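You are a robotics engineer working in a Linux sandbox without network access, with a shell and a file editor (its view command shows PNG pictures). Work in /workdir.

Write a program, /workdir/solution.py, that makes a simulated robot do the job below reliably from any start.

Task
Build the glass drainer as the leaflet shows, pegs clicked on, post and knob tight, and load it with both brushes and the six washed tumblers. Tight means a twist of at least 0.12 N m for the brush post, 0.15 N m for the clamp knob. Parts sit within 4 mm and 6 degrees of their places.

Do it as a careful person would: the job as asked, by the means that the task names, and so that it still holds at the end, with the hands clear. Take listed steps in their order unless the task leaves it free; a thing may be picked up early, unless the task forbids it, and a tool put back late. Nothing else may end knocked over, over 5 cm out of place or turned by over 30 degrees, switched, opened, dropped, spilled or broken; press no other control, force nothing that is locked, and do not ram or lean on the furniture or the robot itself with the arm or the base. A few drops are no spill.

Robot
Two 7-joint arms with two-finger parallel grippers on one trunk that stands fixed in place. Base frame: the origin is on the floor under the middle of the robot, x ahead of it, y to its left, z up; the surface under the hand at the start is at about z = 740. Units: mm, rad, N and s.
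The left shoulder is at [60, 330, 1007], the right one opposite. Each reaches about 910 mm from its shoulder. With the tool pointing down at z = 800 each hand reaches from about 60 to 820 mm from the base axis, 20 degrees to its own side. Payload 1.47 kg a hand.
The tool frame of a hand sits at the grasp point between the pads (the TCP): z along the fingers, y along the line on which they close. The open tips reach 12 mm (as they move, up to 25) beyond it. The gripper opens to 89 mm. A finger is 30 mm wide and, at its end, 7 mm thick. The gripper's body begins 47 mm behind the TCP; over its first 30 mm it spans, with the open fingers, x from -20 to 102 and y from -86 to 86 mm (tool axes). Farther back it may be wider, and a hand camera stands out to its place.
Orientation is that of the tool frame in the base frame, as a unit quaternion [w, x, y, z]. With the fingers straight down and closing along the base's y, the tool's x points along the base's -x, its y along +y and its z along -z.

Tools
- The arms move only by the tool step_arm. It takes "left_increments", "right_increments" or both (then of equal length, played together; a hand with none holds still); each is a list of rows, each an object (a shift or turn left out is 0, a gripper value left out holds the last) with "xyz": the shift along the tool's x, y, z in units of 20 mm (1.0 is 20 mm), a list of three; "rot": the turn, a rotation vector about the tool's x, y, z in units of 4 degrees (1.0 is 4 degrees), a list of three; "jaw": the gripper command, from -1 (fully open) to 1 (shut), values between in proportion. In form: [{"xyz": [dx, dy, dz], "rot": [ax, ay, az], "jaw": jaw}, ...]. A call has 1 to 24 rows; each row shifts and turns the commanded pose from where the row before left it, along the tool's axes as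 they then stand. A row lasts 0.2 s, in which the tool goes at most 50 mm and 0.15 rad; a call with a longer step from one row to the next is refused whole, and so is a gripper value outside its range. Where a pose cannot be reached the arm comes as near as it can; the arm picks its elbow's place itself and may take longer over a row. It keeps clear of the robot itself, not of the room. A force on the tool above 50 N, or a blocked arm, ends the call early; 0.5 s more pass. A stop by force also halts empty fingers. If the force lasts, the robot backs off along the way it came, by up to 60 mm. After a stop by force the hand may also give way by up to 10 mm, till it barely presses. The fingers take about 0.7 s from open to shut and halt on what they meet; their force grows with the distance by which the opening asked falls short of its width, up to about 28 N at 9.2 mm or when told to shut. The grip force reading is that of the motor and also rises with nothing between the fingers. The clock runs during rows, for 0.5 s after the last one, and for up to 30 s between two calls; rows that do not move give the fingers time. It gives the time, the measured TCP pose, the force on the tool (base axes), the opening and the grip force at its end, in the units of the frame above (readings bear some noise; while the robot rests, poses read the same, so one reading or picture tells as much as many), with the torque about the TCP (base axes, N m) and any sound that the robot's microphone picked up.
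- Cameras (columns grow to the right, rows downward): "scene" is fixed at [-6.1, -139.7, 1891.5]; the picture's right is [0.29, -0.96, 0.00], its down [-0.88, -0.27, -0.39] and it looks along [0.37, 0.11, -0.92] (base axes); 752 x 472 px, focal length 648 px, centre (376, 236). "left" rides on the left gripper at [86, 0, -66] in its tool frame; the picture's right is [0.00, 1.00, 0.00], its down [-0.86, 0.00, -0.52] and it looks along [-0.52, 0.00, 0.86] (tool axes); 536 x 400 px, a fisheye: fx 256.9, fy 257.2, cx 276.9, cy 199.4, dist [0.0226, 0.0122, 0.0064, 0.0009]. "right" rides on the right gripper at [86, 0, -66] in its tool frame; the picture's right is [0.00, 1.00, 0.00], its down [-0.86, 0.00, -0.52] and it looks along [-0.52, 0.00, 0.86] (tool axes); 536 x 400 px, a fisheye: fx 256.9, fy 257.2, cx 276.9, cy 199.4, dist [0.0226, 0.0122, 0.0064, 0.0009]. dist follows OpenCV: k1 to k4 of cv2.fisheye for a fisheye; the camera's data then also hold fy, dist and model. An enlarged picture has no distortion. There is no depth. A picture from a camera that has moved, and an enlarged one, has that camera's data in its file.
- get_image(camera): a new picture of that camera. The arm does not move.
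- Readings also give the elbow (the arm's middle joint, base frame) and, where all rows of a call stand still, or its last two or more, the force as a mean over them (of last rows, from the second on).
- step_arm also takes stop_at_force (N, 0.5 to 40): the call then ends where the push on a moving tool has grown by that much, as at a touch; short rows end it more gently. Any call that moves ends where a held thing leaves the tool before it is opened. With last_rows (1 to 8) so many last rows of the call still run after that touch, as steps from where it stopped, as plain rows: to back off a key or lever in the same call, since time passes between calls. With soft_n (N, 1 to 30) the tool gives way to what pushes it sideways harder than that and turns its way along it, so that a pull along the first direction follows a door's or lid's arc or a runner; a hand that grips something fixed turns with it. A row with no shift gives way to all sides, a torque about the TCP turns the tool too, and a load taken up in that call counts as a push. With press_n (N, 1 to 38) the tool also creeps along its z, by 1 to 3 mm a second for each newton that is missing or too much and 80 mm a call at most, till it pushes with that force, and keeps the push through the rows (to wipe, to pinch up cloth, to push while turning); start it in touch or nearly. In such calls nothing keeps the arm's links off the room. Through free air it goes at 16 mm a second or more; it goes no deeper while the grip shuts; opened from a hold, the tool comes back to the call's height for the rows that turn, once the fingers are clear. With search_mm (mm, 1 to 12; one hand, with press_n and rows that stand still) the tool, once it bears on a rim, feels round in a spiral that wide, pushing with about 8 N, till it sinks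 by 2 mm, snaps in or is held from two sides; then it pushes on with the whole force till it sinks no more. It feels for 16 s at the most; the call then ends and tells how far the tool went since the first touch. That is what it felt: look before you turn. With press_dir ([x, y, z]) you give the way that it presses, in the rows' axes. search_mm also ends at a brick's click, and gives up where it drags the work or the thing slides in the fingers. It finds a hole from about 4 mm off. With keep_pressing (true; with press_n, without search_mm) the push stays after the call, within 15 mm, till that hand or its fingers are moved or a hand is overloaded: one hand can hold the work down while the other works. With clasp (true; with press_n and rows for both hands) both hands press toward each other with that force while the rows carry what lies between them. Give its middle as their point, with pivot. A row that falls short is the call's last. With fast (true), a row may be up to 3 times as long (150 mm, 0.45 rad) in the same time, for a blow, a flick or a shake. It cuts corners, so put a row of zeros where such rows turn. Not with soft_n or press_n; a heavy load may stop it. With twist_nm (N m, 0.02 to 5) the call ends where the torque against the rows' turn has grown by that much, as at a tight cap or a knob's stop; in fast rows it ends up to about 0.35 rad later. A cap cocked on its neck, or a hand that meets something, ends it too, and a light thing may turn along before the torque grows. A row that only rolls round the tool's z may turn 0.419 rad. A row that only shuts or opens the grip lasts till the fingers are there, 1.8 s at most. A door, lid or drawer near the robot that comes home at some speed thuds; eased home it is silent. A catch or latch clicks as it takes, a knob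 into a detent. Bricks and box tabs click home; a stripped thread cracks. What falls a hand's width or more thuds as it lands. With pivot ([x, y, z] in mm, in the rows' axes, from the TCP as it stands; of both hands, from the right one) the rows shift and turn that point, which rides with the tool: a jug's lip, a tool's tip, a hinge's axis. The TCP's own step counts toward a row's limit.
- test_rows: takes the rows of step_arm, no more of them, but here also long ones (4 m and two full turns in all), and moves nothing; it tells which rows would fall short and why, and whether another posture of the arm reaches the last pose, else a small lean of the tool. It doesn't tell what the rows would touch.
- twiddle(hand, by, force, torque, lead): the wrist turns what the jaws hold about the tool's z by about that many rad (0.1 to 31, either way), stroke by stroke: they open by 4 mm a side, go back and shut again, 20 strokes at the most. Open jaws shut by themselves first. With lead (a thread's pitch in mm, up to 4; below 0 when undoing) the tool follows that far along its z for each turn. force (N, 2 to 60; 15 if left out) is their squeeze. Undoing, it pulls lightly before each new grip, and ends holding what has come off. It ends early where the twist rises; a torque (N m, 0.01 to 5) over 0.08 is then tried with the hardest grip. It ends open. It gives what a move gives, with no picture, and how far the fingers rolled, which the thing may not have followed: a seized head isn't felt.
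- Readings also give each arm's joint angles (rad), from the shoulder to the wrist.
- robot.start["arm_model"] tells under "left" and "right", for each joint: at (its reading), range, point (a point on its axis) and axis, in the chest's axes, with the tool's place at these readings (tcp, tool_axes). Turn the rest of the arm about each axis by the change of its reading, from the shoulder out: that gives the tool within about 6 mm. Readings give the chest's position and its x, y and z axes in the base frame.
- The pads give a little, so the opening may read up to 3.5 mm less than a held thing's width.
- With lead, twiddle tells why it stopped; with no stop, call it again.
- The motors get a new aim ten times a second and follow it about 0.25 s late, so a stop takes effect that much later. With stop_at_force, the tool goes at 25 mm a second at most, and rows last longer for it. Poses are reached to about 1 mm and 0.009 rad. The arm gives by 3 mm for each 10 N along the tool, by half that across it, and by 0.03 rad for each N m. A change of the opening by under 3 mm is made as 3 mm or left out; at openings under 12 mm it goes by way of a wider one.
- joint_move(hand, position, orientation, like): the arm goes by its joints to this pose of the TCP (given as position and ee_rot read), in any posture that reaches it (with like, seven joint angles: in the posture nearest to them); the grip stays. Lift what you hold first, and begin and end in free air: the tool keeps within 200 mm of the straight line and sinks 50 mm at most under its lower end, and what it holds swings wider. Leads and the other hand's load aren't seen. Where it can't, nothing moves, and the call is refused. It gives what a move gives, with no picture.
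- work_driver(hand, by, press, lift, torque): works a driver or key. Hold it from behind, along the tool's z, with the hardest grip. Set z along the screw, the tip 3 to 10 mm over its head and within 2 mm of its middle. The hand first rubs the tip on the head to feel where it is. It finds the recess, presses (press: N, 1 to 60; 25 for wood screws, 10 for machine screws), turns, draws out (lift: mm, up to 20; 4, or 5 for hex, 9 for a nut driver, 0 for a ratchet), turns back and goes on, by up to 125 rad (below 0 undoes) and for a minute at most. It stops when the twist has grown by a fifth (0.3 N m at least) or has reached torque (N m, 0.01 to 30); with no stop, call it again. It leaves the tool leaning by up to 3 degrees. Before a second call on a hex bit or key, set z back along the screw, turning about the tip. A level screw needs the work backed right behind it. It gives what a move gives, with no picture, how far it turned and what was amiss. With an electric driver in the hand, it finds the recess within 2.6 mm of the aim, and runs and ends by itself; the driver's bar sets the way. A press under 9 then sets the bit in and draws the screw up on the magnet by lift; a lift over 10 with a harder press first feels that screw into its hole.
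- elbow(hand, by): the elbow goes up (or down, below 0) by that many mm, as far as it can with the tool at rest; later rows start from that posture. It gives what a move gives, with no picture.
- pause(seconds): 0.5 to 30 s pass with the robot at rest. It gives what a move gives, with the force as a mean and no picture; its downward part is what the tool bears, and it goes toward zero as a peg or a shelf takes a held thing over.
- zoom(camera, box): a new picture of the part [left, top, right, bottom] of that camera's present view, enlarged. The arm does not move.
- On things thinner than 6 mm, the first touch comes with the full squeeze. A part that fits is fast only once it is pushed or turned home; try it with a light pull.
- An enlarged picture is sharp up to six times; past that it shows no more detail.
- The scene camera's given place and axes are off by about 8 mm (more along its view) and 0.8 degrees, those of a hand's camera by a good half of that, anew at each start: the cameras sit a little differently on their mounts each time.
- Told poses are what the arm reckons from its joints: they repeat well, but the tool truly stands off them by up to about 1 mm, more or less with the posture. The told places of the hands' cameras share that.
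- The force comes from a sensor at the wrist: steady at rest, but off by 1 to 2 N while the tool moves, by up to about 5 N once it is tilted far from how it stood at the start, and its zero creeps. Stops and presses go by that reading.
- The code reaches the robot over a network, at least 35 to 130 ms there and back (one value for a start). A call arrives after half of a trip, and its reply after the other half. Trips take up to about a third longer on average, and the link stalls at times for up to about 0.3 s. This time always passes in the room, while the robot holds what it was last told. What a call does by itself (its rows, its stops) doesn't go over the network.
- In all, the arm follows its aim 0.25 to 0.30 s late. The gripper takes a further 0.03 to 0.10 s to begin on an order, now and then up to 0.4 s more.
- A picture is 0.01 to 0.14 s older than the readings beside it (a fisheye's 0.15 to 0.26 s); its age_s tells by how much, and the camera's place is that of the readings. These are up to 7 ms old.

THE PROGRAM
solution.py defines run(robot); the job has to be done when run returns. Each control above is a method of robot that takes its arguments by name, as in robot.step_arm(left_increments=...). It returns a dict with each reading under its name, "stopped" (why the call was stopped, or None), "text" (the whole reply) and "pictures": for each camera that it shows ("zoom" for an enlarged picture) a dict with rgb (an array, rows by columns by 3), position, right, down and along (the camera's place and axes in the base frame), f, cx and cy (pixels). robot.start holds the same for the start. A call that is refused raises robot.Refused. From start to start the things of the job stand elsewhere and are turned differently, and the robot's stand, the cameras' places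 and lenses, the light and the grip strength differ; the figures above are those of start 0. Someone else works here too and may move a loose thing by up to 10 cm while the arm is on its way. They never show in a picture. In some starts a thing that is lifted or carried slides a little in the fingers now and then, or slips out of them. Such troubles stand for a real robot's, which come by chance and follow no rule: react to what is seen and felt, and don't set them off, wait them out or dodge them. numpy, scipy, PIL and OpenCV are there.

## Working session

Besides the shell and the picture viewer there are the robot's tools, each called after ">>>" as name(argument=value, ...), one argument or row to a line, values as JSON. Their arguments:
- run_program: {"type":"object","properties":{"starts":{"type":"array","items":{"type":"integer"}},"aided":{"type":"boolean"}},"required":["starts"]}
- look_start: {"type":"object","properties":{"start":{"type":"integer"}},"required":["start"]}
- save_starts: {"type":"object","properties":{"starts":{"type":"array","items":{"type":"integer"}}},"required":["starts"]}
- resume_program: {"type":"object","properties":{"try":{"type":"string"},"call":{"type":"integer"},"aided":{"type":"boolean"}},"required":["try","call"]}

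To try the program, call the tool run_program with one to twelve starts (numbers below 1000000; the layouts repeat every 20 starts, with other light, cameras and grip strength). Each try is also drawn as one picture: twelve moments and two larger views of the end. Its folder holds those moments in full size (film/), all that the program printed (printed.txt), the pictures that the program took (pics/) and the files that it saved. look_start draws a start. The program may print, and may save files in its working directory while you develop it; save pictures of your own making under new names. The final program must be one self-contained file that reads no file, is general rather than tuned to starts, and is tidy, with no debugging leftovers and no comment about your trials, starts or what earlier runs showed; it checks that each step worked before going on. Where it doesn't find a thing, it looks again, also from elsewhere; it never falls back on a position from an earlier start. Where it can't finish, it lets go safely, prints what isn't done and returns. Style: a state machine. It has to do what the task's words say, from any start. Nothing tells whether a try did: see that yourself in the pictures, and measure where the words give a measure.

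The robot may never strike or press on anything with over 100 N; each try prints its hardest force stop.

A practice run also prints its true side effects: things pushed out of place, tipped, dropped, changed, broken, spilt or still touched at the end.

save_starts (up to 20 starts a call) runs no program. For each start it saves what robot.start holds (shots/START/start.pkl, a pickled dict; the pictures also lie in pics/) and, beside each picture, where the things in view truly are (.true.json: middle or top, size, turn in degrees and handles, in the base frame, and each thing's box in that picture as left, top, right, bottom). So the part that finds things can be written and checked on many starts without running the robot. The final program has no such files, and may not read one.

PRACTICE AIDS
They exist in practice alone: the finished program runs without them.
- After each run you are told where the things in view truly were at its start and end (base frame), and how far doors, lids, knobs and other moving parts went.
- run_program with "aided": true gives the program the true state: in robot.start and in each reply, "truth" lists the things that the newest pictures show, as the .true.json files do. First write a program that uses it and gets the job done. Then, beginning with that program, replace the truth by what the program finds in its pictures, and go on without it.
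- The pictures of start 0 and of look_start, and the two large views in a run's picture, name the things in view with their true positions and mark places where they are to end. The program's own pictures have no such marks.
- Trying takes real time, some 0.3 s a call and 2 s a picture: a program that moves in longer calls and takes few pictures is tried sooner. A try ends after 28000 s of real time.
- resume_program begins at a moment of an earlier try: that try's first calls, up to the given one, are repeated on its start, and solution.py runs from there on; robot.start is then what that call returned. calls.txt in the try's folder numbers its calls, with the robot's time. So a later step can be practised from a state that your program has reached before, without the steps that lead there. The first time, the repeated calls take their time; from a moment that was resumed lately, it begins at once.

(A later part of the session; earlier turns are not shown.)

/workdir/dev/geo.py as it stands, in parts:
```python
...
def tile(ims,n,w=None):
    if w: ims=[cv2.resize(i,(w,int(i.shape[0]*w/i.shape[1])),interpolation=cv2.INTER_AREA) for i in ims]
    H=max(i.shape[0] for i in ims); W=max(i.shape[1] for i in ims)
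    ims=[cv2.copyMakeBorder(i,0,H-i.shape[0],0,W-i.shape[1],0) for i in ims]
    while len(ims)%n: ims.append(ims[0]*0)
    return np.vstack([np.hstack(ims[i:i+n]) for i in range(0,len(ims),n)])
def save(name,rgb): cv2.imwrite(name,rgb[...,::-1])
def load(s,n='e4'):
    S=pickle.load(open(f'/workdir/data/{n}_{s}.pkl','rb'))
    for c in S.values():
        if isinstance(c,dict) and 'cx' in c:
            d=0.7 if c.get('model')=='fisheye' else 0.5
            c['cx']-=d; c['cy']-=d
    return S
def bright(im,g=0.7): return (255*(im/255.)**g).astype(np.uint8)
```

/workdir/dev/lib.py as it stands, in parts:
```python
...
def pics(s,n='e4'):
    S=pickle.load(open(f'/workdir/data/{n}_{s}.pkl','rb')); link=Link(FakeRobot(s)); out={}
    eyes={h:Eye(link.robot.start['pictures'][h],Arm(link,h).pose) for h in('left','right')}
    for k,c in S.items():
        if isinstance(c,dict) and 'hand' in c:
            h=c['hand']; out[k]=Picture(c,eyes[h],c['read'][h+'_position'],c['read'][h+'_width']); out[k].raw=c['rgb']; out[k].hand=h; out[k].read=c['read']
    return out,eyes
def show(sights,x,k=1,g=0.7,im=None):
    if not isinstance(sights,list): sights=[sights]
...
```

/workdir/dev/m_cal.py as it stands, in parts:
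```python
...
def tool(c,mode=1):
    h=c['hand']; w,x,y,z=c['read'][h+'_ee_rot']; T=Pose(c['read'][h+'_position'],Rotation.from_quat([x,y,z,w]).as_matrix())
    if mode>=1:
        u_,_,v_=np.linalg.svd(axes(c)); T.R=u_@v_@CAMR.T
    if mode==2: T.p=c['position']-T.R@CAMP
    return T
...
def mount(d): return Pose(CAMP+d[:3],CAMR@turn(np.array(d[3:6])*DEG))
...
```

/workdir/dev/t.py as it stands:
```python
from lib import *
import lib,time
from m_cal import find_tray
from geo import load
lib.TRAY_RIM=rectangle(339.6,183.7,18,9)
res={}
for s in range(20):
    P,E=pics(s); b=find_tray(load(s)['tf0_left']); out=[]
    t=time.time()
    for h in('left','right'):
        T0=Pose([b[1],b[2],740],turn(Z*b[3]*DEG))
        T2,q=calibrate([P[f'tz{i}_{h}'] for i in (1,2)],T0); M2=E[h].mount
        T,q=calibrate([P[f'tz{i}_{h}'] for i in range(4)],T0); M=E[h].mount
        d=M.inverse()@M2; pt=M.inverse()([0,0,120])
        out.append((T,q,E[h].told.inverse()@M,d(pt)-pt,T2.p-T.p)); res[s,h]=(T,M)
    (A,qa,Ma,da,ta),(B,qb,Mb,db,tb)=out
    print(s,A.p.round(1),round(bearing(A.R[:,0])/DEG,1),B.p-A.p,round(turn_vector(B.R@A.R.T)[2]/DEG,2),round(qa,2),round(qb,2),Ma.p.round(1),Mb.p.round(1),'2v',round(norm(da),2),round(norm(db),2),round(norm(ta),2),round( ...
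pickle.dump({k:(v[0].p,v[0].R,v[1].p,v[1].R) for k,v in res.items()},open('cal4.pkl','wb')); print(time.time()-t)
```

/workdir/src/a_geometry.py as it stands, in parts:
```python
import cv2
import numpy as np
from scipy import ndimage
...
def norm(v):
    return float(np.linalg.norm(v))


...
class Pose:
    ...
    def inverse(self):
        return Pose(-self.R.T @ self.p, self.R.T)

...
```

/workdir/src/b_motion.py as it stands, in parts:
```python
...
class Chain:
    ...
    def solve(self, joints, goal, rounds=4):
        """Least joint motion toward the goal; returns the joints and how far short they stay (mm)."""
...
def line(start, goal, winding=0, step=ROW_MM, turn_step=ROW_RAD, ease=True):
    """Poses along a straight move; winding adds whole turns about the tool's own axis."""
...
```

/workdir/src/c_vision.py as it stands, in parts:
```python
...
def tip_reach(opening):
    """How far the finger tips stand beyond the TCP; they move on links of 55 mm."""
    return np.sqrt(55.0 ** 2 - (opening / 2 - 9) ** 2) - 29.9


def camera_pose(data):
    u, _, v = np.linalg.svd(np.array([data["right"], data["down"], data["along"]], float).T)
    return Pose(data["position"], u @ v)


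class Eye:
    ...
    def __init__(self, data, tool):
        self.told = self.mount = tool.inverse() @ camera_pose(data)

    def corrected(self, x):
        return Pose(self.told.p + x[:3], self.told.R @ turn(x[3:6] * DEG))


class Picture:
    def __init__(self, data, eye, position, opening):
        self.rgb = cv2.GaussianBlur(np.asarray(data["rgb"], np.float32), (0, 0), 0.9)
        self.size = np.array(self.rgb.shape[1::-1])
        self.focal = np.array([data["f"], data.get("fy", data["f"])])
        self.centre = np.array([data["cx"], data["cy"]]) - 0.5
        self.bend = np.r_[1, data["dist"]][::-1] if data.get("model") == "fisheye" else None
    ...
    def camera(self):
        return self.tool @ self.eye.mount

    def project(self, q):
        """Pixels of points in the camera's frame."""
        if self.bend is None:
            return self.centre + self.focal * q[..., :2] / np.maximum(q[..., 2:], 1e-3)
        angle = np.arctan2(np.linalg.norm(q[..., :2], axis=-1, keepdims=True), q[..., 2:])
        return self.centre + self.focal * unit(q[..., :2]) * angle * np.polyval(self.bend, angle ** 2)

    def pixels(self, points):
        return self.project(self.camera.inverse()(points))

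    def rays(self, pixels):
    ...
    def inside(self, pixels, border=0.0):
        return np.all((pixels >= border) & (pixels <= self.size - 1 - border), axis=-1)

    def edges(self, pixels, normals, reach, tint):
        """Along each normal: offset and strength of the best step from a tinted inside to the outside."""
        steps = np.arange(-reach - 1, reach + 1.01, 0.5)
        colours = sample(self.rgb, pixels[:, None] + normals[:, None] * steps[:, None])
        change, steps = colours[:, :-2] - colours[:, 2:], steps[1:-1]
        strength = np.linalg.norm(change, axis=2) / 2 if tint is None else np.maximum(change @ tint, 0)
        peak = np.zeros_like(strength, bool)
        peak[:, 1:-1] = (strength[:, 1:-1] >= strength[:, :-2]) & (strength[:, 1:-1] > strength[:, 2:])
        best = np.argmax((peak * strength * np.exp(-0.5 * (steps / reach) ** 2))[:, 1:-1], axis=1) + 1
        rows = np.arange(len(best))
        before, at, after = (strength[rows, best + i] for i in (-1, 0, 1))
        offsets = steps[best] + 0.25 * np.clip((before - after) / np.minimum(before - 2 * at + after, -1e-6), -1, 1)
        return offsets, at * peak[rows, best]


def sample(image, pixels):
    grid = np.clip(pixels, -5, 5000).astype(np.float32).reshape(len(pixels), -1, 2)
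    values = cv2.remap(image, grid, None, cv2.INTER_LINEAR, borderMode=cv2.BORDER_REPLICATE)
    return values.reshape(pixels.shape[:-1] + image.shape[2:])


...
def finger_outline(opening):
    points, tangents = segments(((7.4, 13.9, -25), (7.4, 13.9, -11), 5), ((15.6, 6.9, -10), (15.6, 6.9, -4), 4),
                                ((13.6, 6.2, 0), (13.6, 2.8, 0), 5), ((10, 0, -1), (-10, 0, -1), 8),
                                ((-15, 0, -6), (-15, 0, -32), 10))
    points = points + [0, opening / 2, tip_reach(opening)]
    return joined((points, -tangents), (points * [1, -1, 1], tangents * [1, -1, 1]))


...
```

```bash
cd /workdir && sed -i 's/return joined((points, -tangents), (points \* \[1, -1, 1\], tangents \* \[1, -1, 1\]))/return joined((points, tangents), (points * [1, -1, 1], tangents * [-1, 1, -1]))/' src/c_vision.py && cd dev && python t.py
```

```text
0 [489.6 -15.6 740.4] 86.6 [-0.66 -1.62  0.35] 0.06 0.87 0.94 [ 4.9  1.5 -3.2] [-1.  -5.4  1.4] 2v 0.26 0.07 1.19 0.18
1 [509.6 -62.1 740. ] 87.0 [-0.16 -0.2   0.44] 0.06 0.93 0.91 [-0.5  6.5  4.9] [ 2.1  3.4 -0.8] 2v 0.05 0.1 0.39 0.26
2 [480.7  39.  739.8] 92.8 [ 0.96 -1.29  0.78] -0.08 0.92 0.9 [ 3.9 -1.2 -2.9] [  2.9  -0.6 -12.4] 2v 0.02 0.03 0.18 0.28
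3 [599.8 -50.3 740.5] 89.9 [ 1.12  0.76 -0.62] 0.2 0.88 0.91 [-3.3 -1.8  6.9] [-1.2 -0.2  3. ] 2v 0.01 0.09 0.08 0.31
4 [496.1 -13.1 739.7] 92.3 [ 0.52 -0.63  0.47] -0.08 0.89 0.87 [ 5.1 -4.4  7.1] [ 0.6 -2.  -2.8] 2v 0.06 0.04 0.24 0.12
5 [599.7 -63.9 740. ] 96.4 [-0.48 -1.94 -0.01] -0.15 0.92 0.9 [7.2 0.7 1.3] [-2.1  4.   8.8] 2v 0.02 0.12 0.05 0.17
6 [454.2 -58.3 740.3] 100.7 [-0.12  0.95  0.16] 0.06 0.96 0.96 [ 7.2 -0.4  8.2] [ 3.5  4.  -6.3] 2v 0.05 0.03 0.25 0.19
7 [555.5  -3.4 740.7] 89.2 [-1.    1.46 -0.6 ] 0.06 0.85 0.91 [5.9 4.6 8.3] [ 2.9  4.3 -8.3] 2v 0.03 0.05 0.24 0.11
8 [599.6  49.9 740.5] 89.9 [-0.15 -0.57  0.68] 0.15 0.92 0.91 [-1.  -4.4  3.6] [-3.6  1.3  5.3] 2v 0.02 0.01 0.12 0.15
9 [536.7  44.9 741.1] 89.9 [-0.94 -1.4  -2.62] 0.0 0.93 0.92 [-4.1  6.4 -2.5] [-4.8  0.4  6.2] 2v 0.07 0.04 0.2 0.37
10 [559.6  27.1 739.8] 85.5 [0.92 1.23 0.12] 0.01 0.89 0.92 [0.  1.7 5. ] [ -0.2  -0.3 -11.7] 2v 0.04 0.03 0.12 0.19
11 [523.9 107.1 740.6] 89.4 [ 0.49  0.45 -0.56] 0.11 0.9 0.9 [ 2.1 -1.1 -2.9] [ 2.1  1.8 -5. ] 2v 0.03 0.07 0.08 0.26
12 [446.5 -57.  740.4] 91.7 [ 0.22 -0.19 -0.27] -0.03 0.97 0.96 [  0.6   2.2 -11.8] [-0.2  4.1  2.2] 2v 0.09 0.03 0.37 0.09
13 [572.1 -54.8 740.8] 96.8 [ 0.41 -0.07 -1.74] 0.12 0.94 0.91 [-6.5  1.7 -1. ] [-0.2  1.1 -1. ] 2v 0.03 0.03 0.22 0.15
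14 [414.1  52.7 740.2] 83.4 [-0.33  0.09  0.46] -0.0 0.96 0.97 [-1.9  0.6 -2.1] [-0.6  0.2 11.4] 2v 0.07 0.05 0.22 0.24
15 [647.9  13.4 741.2] 88.0 [-1.2   0.18 -1.4 ] 0.18 0.92 0.91 [ 3.4 -2.3  5.1] [-0.3 -1.4  7.1] 2v 0.02 0.03 0.2 0.1
16 [499.5 -50.3 740. ] 89.8 [-0.06  0.19  0.46] 0.19 0.9 0.89 [-3.3  1.4  6.2] [ 2.2 -0.2  7.2] 2v 0.01 0.03 0.17 0.08
17 [453.5 -42.6 739.9] 90.8 [-0.65  0.86  0.83] 0.12 0.96 0.96 [ 3.7 -0.5  8. ] [-5.2 -0.3 -1.3] 2v 0.04 0.08 0.66 0.35
18 [492.3  97.3 740.7] 106.7 [ 0.91 -1.17 -0.8 ] -0.15 0.88 0.89 [-1.  -3.8  7.9] [1.8 3.7 7. ] 2v 0.02 0.03 0.13 0.08
19 [599.8 100.1 739.4] 89.8 [0.19 0.05 0.87] 0.22 0.9 0.89 [ 0.  -0.1  5.6] [ 0.5 -0.1 -5. ] 2v 0.16 0.05 0.48 0.03
1.2506005764007568
```

```bash
cd /workdir/dev && cat >> lib.py <<'E'
def cpics(s,n='e4'):
    P,E=pics(s,n); r=pickle.load(open('/workdir/dev/cal4.pkl','rb'))
    for h in E: E[h].mount=Pose(*r[s,h][2:])
    return P,E,Pose(*r[s,'left'][:2])
E
cat > t.py <<'E'
from lib import *
ims=[]
for s,k in ((0,'sA_left'),(6,'sA_right'),(8,'sB_left'),(15,'sB_right')):
    P,E,T=cpics(s); p=P[k]; l=np.log(p.rgb+6)
    bl=(l[...,2]-l[...,0]>0.3)&(p.rgb.sum(2)>120); tb=np.median(l[bl],0); d=l-tb
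    print(s,np.exp(tb)-6)
    warm=d[...,0]-d[...,2]; green=d[...,1]-(d[...,0]+d[...,2])/2; lum=d.mean(2)
    f=lambda a,lo,hi: cv2.applyColorMap(np.clip((a-lo)/(hi-lo)*255,0,255).astype(np.uint8),cv2.COLORMAP_TURBO)[...,::-1]
    ims+= [i[:270] for i in (bright(p.raw),f(warm,-0.3,2.2),f(green,-0.8,0.8),f(lum,-1.2,0.8))]
for s in range(20):
    P,E,T=cpics(s); o=[]
    for k in ('sA_left','sB_left','sA_right','sB_right'):
        p=P[k]; l=np.log(p.rgb+6); bl=(l[...,2]-l[...,0]>0.25)&(p.rgb.sum(2)>120); o.append(np.median(p.rgb[bl],0).astype(int))
    print(s,*o)
bar=cv2.applyColorMap(np.tile(np.linspace(0,255,536).astype(np.uint8),(14,1)),cv2.COLORMAP_TURBO)[...,::-1].copy(); bar[:,::54]=255
save('../tmp/a.png',np.vstack([tile(ims,4),np.hstack([bar]*4)]))
E
python t.py
```

```text
0 [ 72.33  95.6  117.  ]
6 [70.21 88.98 98.01]
8 [ 70.6   89.49 109.38]
15 [ 69.01  89.04 102.89]
0 [ 72  95 116] [54 73 90] [ 66  86 102] [55 74 87]
1 [ 75  92 105] [63 80 91] [ 77  94 104] [64 80 89]
2 [ 85 106 123] [ 72  93 108] [ 71  91 108] [58 77 93]
3 [ 77  93 104] [ 76  94 105] [68 81 92] [64 78 89]
4 [ 81 102 118] [ 77  99 114] [ 75  92 105] [66 84 97]
5 [ 84 107 131] [ 71  92 114] [57 73 90] [56 74 92]
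6 [34 42 56] [43 53 58] [ 76  95 104] [63 80 88]
7 [ 85 105 121] [ 77  97 113] [ 83  99 113] [ 77  93 107]
8 [ 76  95 115] [ 70  89 108] [ 74  95 118] [ 63  84 105]
9 [ 94 111 127] [ 76  93 107] [ 76  90 103] [ 78  96 111]
10 [ 88 104 120] [ 78  95 111] [ 75  90 104] [ 78  95 111]
11 [ 79  97 109] [ 70  88 100] [ 79  96 106] [72 89 99]
12 [63 77 92] [55 68 81] [ 81 106 129] [ 72  96 118]
13 [69 84 96] [61 76 88] [ 76  90 100] [65 79 89]
14 [66 78 88] [55 67 76] [ 73  91 104] [67 86 99]
15 [ 86 106 119] [ 76  96 108] [ 74  94 108] [ 69  88 102]
16 [ 75  96 112] [ 65  86 101] [ 67  86 101] [ 66  87 102]
17 [ 94 115 135] [ 72  90 106] [ 71  89 105] [ 73  93 111]
18 [ 73  91 105] [59 76 88] [ 76  91 106] [66 82 95]
19 [ 85 101 113] [ 74  90 101] [65 77 90] [67 82 97]
```

View /workdir/tmp/a.png

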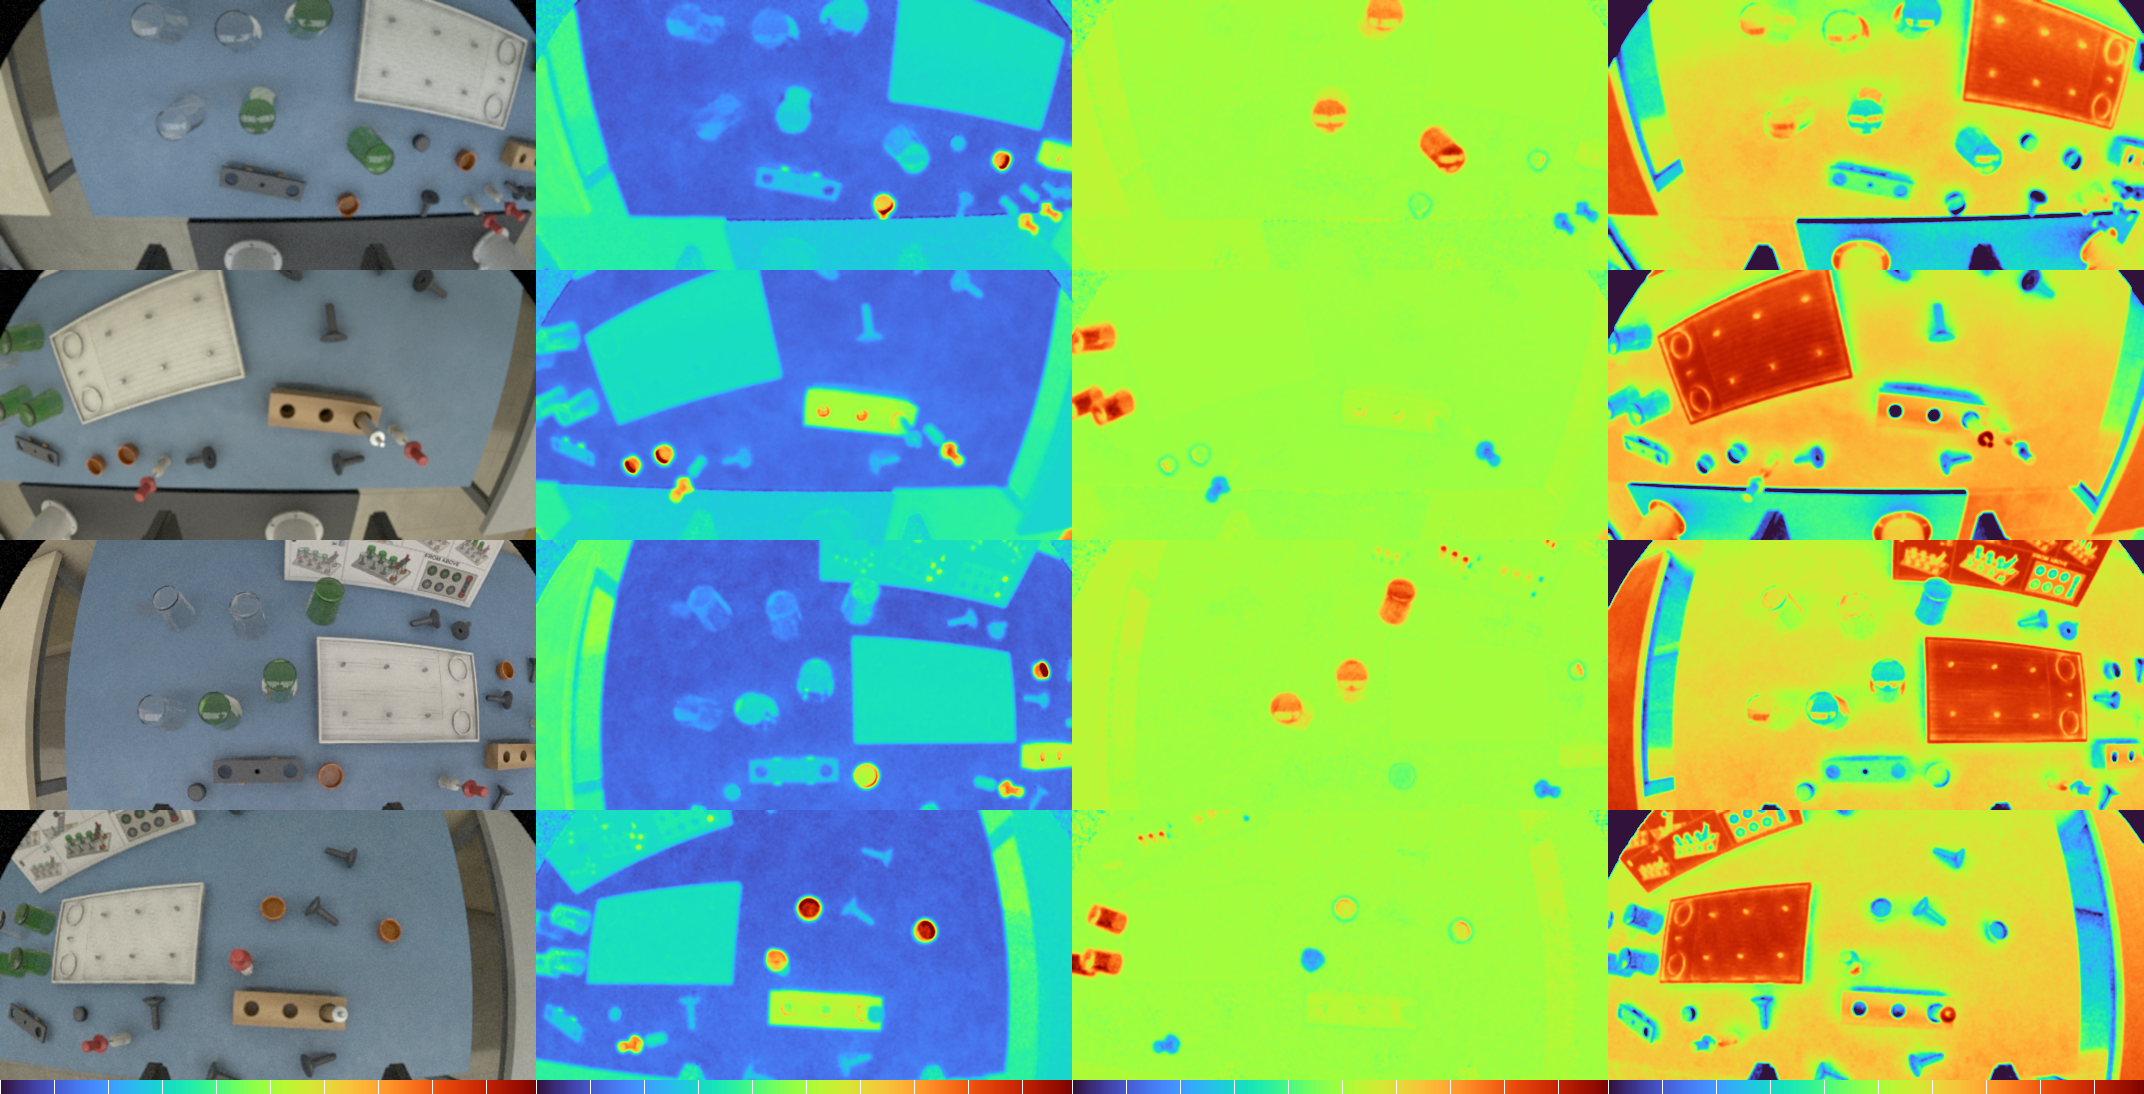

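```bash
cd /workdir/dev && cat > t.py <<'E'
from lib import *
P,E,T=cpics(12)
ims=[]
for k in ('tf1_left','tf2_left','tf3_left','tf1_right','tf2_right','tf3_right'):
    im=bright(P[k].raw).copy()
    for i in range(0,536,50): cv2.putText(im,str(i),(i,398),0,0.35,(255,255,0),1); cv2.line(im,(i,385),(i,400),(255,255,0))
    ims.append(im)
save('../tmp/a.png',cv2.resize(tile(ims,3),None,fx=1.25,fy=1.25))
E
python t.py
```

```text
(no output)
```

View /workdir/tmp/a.png

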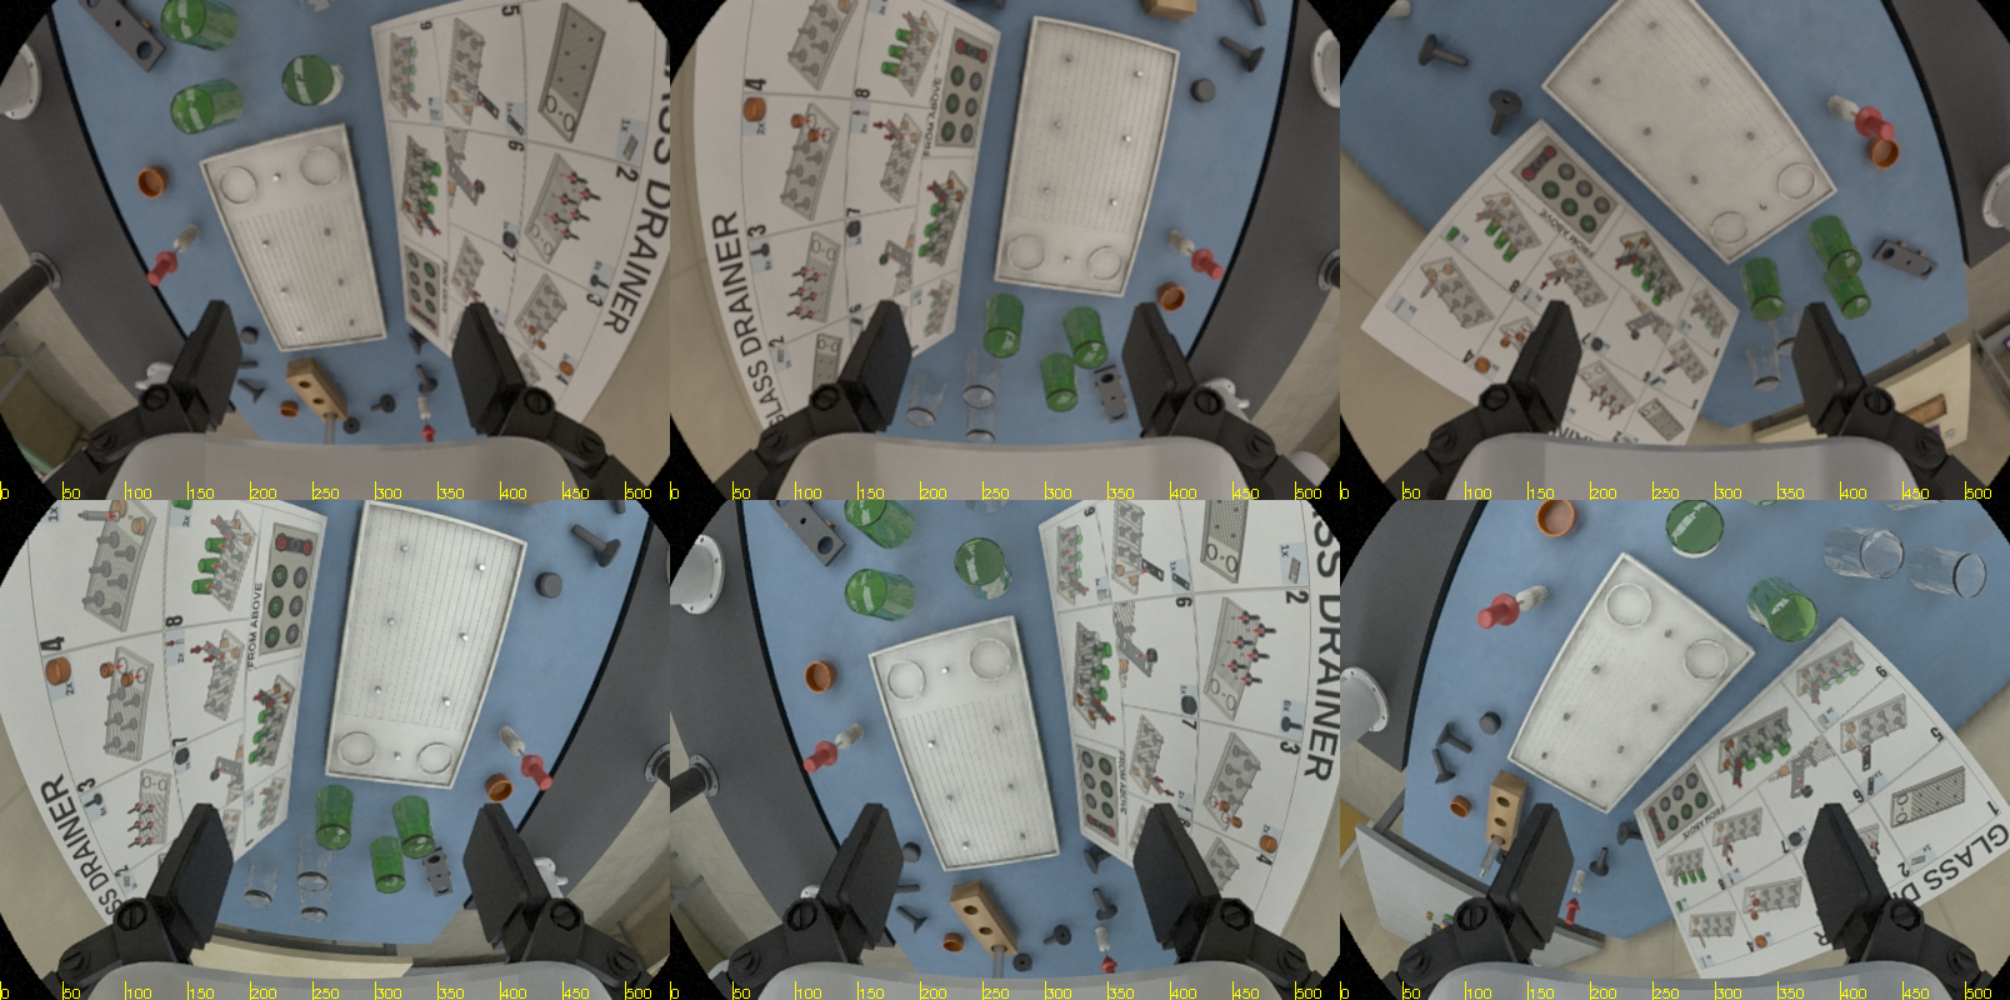

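```bash
cd /workdir/dev && cat >> lib.py <<'E'
def tri(obs):
    A=np.zeros((3,3)); b=np.zeros(3); L=[]
    for p,uv in obs:
        d=p.rays(np.array(uv,float)); M=np.eye(3)-np.outer(d,d); A+=M; b+=M@p.camera.p; L.append((M,p.camera.p))
    x=np.linalg.solve(A,b); return x,[round(norm(M@(x-c)),1) for M,c in L]
E
cat > t.py <<'E'
from lib import *
P,E,T=cpics(12)
f=lambda x,y,i,j:((x-670*i)/1.25,(y-500*j)/1.25)
print('bottom right',tri([(P['tf2_left'],f(1000,32,1,0)),(P['tf3_left'],f(1542,120,2,0)),(P['tf1_right'],f(327,516,0,1)),(P['tf3_right'],f(1634,818,2,1))]))
print('bottom left',tri([(P['tf1_left'],f(372,28,0,0)),(P['tf2_right'],f(1039,525,1,1)),(P['tf3_right'],f(1841,618,2,1)),(P['tf3_left'],f(1738,308,2,0))]))
print('top right',tri([(P['tf3_left'],f(1360,327,2,0)),(P['tf3_right'],f(1700,981,2,1))]))
E
python t.py
```

```text
bottom right (array([ 577.23, -196.76,  760.18]), [1.6, 4.9, 1.9, 4.0])
bottom left (array([583.42, 218.61, 741.1 ]), [1.2, 2.0, 2.2, 2.1])
top right (array([ 718.55, -198.66, 1001.05]), [6.6, 6.6])
```

```bash
cd /workdir/dev && cat > t.py <<'E'
from lib import *
import m_cal
def hand_boxes(opening):
    half, tip = opening / 2, tip_reach(opening)
    fingers = [((-16, 16), (half, half + 7), (tip - 40, tip)),
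               ((-8, 8), (half, half + 14), (tip - 40, tip - 9)),
               ((-15, 15), (half + 1, half + 20), (tip - 50, tip - 35)),
               ((-8, 8), (half + 8, half + 42), (tip - 72, tip - 45)),
               ((-8, 8), (40, half + 44), (-88, tip - 62))]
    mirrored = [(x, (-y[1], -y[0]), z) for x, y, z in fingers]
    return np.array(fingers + mirrored + [((-24, 24), (-50, 50), (-75, -46)), ((-36, 36), (-50, 50), (-150, -75)), ((70, 108), (-13, 13), (-88, -54)), ((30, 80), (-6, 6), (-118, -72)),
      ((-58, -30), (-22, 22), (-114, -76)),((-46, 46), (-46, 46), (-200, -150))],float)
S=pickle.load(open('../data/e5_20.pkl','rb')); P,E=pics(20,'e5'); C=pickle.load(open('cal5_20.pkl','rb'))
for h in E:
    M=m_cal.mount(np.array([C[h+str(i)] for i in range(6)])); E[h].mount=M
ims=[]
for k in ('hand0_89','hand0_12','hand90_89'):
    p=P[k]; r=p.read; w,x,y,z=r['left_ee_rot']; T=Pose(r['left_position'],Rotation.from_quat([x,y,z,w]).as_matrix())
    im=bright(cv2.resize(p.raw,None,fx=2,fy=2,interpolation=cv2.INTER_CUBIC),0.6)
    for b in hand_boxes(r['left_width']):
        c=np.array(np.meshgrid(*b)).reshape(3,-1).T; u=(p.pixels(T(c))*2+0.5).astype(np.int32); cv2.polylines(im,[cv2.convexHull(u)],True,(255,0,0),1,cv2.LINE_AA)
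    ims.append(im[150:950,200:850])
save('../tmp/a.png',tile(ims,3))
E
python t.py
```

```text
(no output)
```

View /workdir/tmp/a.png

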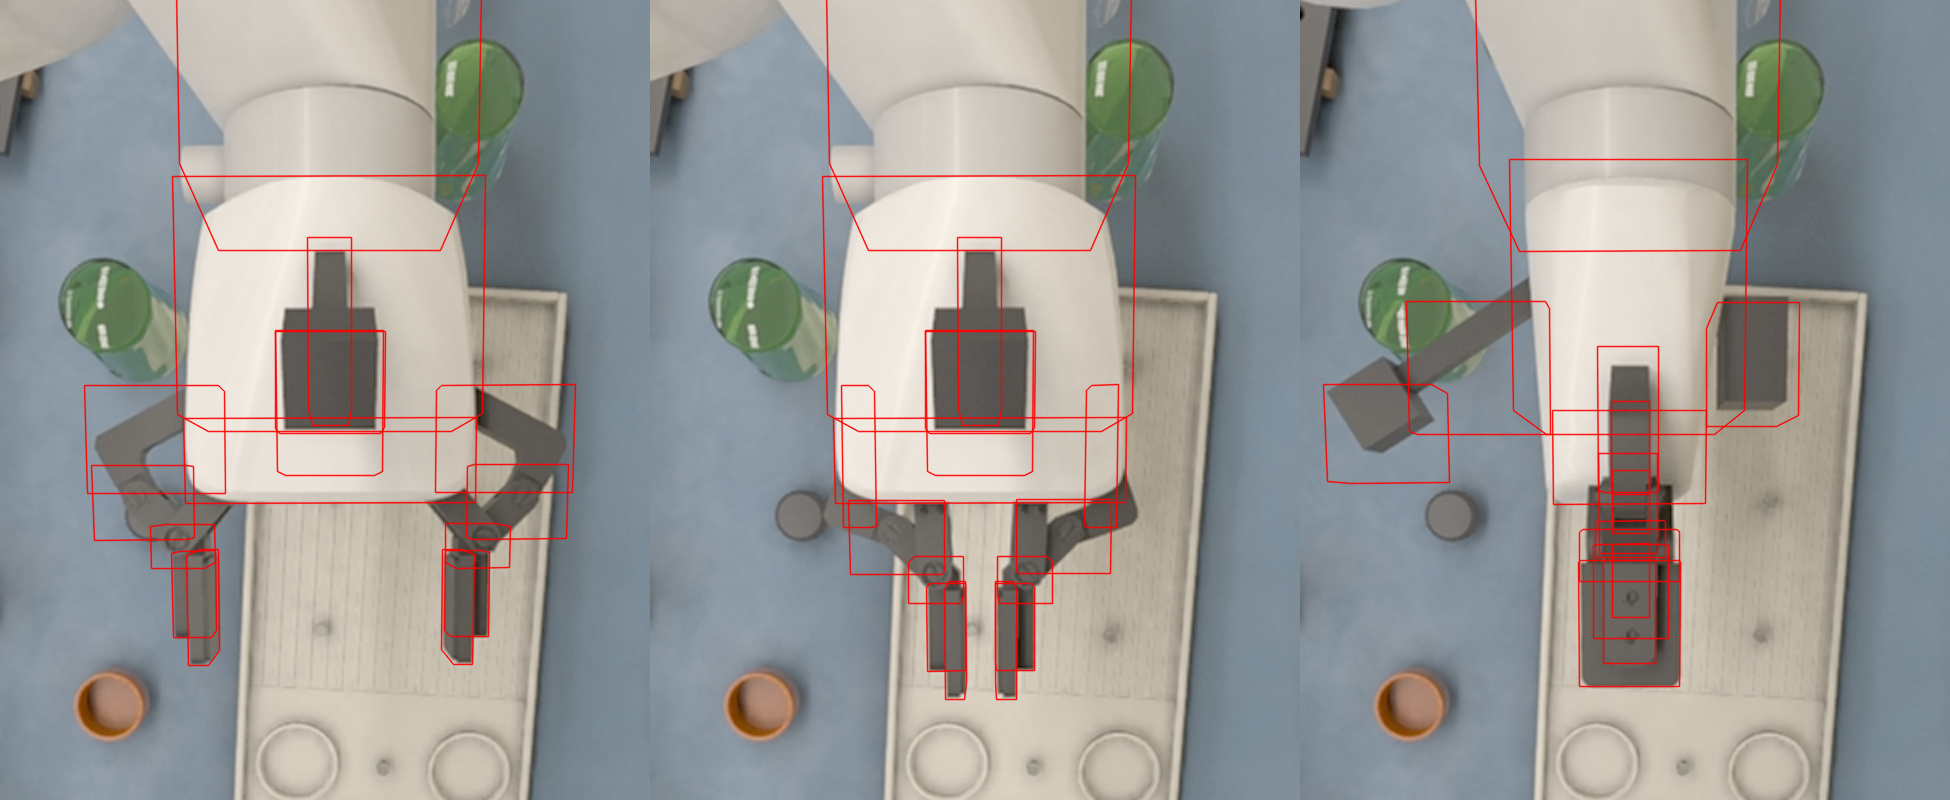

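```bash
cd /workdir/dev && cat > t.py <<'E'
from lib import *
def chroma(rgb):
    l=np.log(rgb+6); return np.stack([l[...,0]-l[...,2], l[...,1]-(l[...,0]+l[...,2])/2],-1)
for s in range(20):
    P,E,T=cpics(s); o=[]
    for h in('left','right'):
        v=[];tw=[]
        for k in ('sA','sB','tf0','tz0','tz1','tz2'):
            p=P[k+'_'+h]; c=chroma(p.rgb)[p.rgb.mean(2)>45]; m=np.percentile(c[:,0],10)
            for _ in range(3): t=np.median(c[abs(c[:,0]-m)<0.08],0); m=t[0]
            v.append(t)
            if k[0]=='t':
                g=np.array(np.meshgrid(np.linspace(-80,80,9),np.linspace(-70,70,9),[4])).reshape(3,-1).T
                tw.append(np.median(chroma(sample(p.rgb,p.pixels(T(g)))),0)-t)
        o+=[np.mean(v,0),np.ptp(v,axis=0),np.mean(tw,0),'|']
    print(s,*o)
E
python t.py
```

```text
0 [-0.46  0.04] [0.02 0.01] [0.49 0.  ] | [-0.4   0.05] [0.02 0.01] [0.48 0.  ] |
1 [-0.32  0.04] [0.01 0.01] [0.49 0.01] | [-0.28  0.05] [0.02 0.01] [0.5  0.01] |
2 [-0.37  0.04] [0.01 0.01] [0.48 0.  ] | [-0.4   0.04] [0.02 0.01] [0.49 0.  ] |
3 [-0.28  0.04] [0.01 0.  ] [0.48 0.01] | [-0.28  0.02] [0.02 0.  ] [0.49 0.01] |
4 [-0.36  0.04] [0.01 0.01] [0.48 0.  ] | [-0.33  0.04] [0.02 0.01] [0.48 0.  ] |
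5 [-0.43  0.02] [0.02 0.  ] [0.49 0.01] | [-0.43  0.02] [0.02 0.  ] [0.49 0.01] |
6 [-0.18  0.04] [0.01 0.01] [0.48 0.01] | [-0.29  0.06] [0.02 0.01] [0.47 0.01] |
7 [-0.34  0.03] [0.01 0.  ] [0.48 0.01] | [-0.29  0.02] [0.02 0.  ] [0.48 0.01] |
8 [-0.39  0.01] [0.01 0.  ] [0.49 0.01] | [-0.44  0.02] [0.02 0.  ] [0.49 0.01] |
9 [-0.29  0.02] [0.01 0.01] [0.48 0.01] | [-0.3   0.02] [0.02 0.  ] [0.48 0.01] |
10 [-0.31  0.02] [0.01 0.  ] [0.49 0.01] | [-0.32  0.02] [0.02 0.01] [0.49 0.01] |
11 [-0.31  0.04] [0.02 0.01] [0.48 0.  ] | [-0.28  0.05] [0.02 0.01] [0.48 0.01] |
12 [-0.33  0.01] [0.02 0.  ] [0.47 0.01] | [-0.44  0.03] [0.02 0.01] [0.47 0.01] |
13 [-0.31  0.03] [0.02 0.  ] [0.49 0.01] | [-0.27  0.03] [0.02 0.  ] [0.49 0.01] |
14 [-0.26  0.03] [0.01 0.  ] [0.47 0.  ] | [-0.34  0.04] [0.01 0.  ] [0.47 0.  ] |
15 [-0.3   0.05] [0.01 0.  ] [0.48 0.  ] | [-0.34  0.05] [0.02 0.  ] [0.48 0.  ] |
16 [-0.39  0.04] [0.02 0.01] [0.48 0.01] | [-0.38  0.04] [0.02 0.01] [0.48 0.  ] |
17 [-0.35  0.03] [0.02 0.01] [0.48 0.  ] | [-0.38  0.03] [0.01 0.01] [0.48 0.  ] |
18 [-0.35  0.04] [0.02 0.01] [0.48 0.01] | [-0.32  0.02] [0.01 0.01] [0.48 0.01] |
19 [-0.27  0.03] [0.01 0.  ] [0.48 0.01] | [-0.31  0.01] [0.02 0.  ] [0.48 0.01] |
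```

```bash
cd /workdir && python - <<'E'
s=open('src/c_vision.py').read()
s=s.replace('''def camera_pose(data):''','''def hand_boxes(opening):
    """The hand as boxes in the tool frame: ranges of x, y and z."""
    half, tip = opening / 2, tip_reach(opening)
    knuckle = 52 + 0.78 * half
    finger = [((-16, 16), (half, half + 7), (tip - 40, tip)),
              ((-8, 8), (half, half + 14), (tip - 40, tip - 9)),
              ((-15, 15), (half + 1, half + 20), (tip - 50, tip - 35)),
              ((-10, 10), (half + 8, knuckle), (tip - 72, tip - 47)),
              ((-10, 10), (40, knuckle), (-88, tip - 62))]
    body = [((-24, 24), (-50, 50), (-75, -46)), ((-36, 36), (-50, 50), (-150, -75)), ((-46, 46), (-46, 46), (-200, -150)),
            ((-58, -30), (-22, 22), (-114, -76)), ((30, 80), (-6, 6), (-126, -80)), ((70, 108), (-13, 13), (-98, -60))]
    return np.array(finger + [(x, (-y[1], -y[0]), z) for x, y, z in finger] + body, float)


def box_points(box, spacing):
    """Points over the faces of a box."""
    steps = [np.linspace(low, high, 2 + int((high - low) / spacing)) for low, high in box]
    points = np.stack(np.meshgrid(*steps), -1).reshape(-1, 3)
    return points[np.any((points == box[:, 0]) | (points == box[:, 1]), axis=1)]


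def ramp(values, start, end):
    return np.clip((values - start) / (end - start), 0, 1).astype(np.float32)


def shades(rgb):
    """Warmth, greenness and lightness, all as logarithms so that the exposure drops out."""
    red, green, blue = np.moveaxis(np.log(rgb + 6), -1, 0)
    return red - blue, green - (red + blue) / 2, (red + green + blue) / 3


def camera_pose(data):''')
s=s.replace('''        self.told = self.mount = tool.inverse() @ camera_pose(data)
''','''        self.told = self.mount = tool.inverse() @ camera_pose(data)
        self.table = None

    def learn_table(self, picture):
        """The table is the bluest large area; its colour gives this camera's cast."""
        warm, green, _ = shades(picture.rgb[picture.rgb.mean(2) > 45])
        middle = np.percentile(warm, 10)
        for _ in range(3):
            near = np.abs(warm - middle) < 0.08
            middle = np.median(warm[near])
        self.table = middle, np.median(green[near])
''')
s=s.replace('''    def edges(self, pixels''','''    @cached_property
    def hidden(self):
        """Where the own hand or the lens's border hides the scene."""
        mask = np.zeros(self.rgb.shape[:2], np.uint8)
        for box in hand_boxes(self.opening)[:11]:
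            pixels = self.project(self.eye.mount.inverse()(box_points(box, 12)))
            cv2.fillConvexPoly(mask, cv2.convexHull(np.clip(pixels, -3000, 3000).astype(np.int32)), 1)
        if self.bend is not None:
            rows, columns = np.indices(mask.shape)
            mask |= np.hypot(columns - self.centre[0], rows - self.centre[1]) > 268
        return cv2.dilate(mask, np.ones((7, 7), np.uint8)).astype(np.float32)

    @cached_property
    def colours(self):
        """For each kind of surface, how much each pixel looks like it."""
        warm, green, light = shades(self.rgb)
        warm, green = warm - self.eye.table[0], green - self.eye.table[1]
        table = ramp(warm, 0.1, 0.05) * (1 - self.hidden)
        usual = (table * light).sum() / table.sum() if table.sum() > 500 else np.log(85.0)
        nearby = [cv2.blur(image, (91, 91)) for image in (table * (light - usual), table)]
        light = light - usual - nearby[0] / (nearby[1] + 0.02)
        thing, grey = ramp(warm, 0.06, 0.16), ramp(warm, 0.8, 0.6) * ramp(green, 0.2, 0.1)
        return {"table": table,
                "black": thing * grey * ramp(light, -0.1, -0.3),
                "white": ramp(warm, 0.2, 0.3) * grey * ramp(light, 0.2, 0.35),
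                "orange": ramp(warm, 0.8, 1.1) * ramp(green, -0.35, -0.22),
                "red": ramp(warm, 0.6, 0.9) * ramp(green, -0.22, -0.35),
                "green": thing * ramp(green, 0.1, 0.25),
                "clear": ramp(warm, 0.04, 0.1) * grey * ramp(light, -0.35, -0.2) * ramp(light, 0.55, 0.4)}

    def edges(self, pixels''')
open('src/c_vision.py','w').write(s)
s=open('src/a_geometry.py').read()
s=s.replace('import cv2\n','from functools import cached_property\n\nimport cv2\n',1)
open('src/a_geometry.py','w').write(s)
s=open('dev/lib.py').read()
s=s.replace("    return out,eyes\n","    for h in eyes: eyes[h].learn_table(next(p for p in out.values() if p.hand==h))\n    return out,eyes\n")
open('dev/lib.py','w').write(s)
E
cd dev && cat > t.py <<'E'
from lib import *
import time
GX,GY=np.meshgrid(np.arange(1000,120,-3.),np.arange(700,-700,-3.),indexing='ij'); GRID=np.stack([GX,GY,0*GX],-1)
def votes(pictures,colour,heights):
    total,weight=0,1e-9
    for p in pictures:
        for z in heights:
            pts=GRID+z*Z; px=p.pixels(pts); d=p.camera.p-pts; dist=np.linalg.norm(d,axis=-1)
            w=p.inside(px)*(1-sample(p.hidden,px))*(d[...,2]/dist)**2*(400/dist)**2
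            total=total+w*sample(p.colours[colour],px); weight=weight+w
    return total/(weight+0.02)
ims=[]
for s in (0,9,15,18):
    P,E,T=cpics(s); V=[P[k+'_'+h] for k in('sA','sB','tz1','tz2') for h in E]
    t=time.time()
    m={c:votes(V,c,740+np.array(h)) for c,h in dict(black=[12],white=[16],orange=[15],red=[100,125],green=[20,60,100],clear=[20,60,100],table=[0]).items()}
    print(time.time()-t)
    ims.append((np.dstack([m['orange']+m['red'],m['green']+m['orange']*0.5,m['clear']]).clip(0,1)*255).astype(np.uint8))
    ims.append((np.dstack([m['black'],m['white'],m['table']*0.5]).clip(0,1)*255).astype(np.uint8))
save('../tmp/a.png',tile(ims,4))
E
python t.py
```

```text
2.9708166122436523
3.0096724033355713
2.982531785964966
2.765235424041748
```

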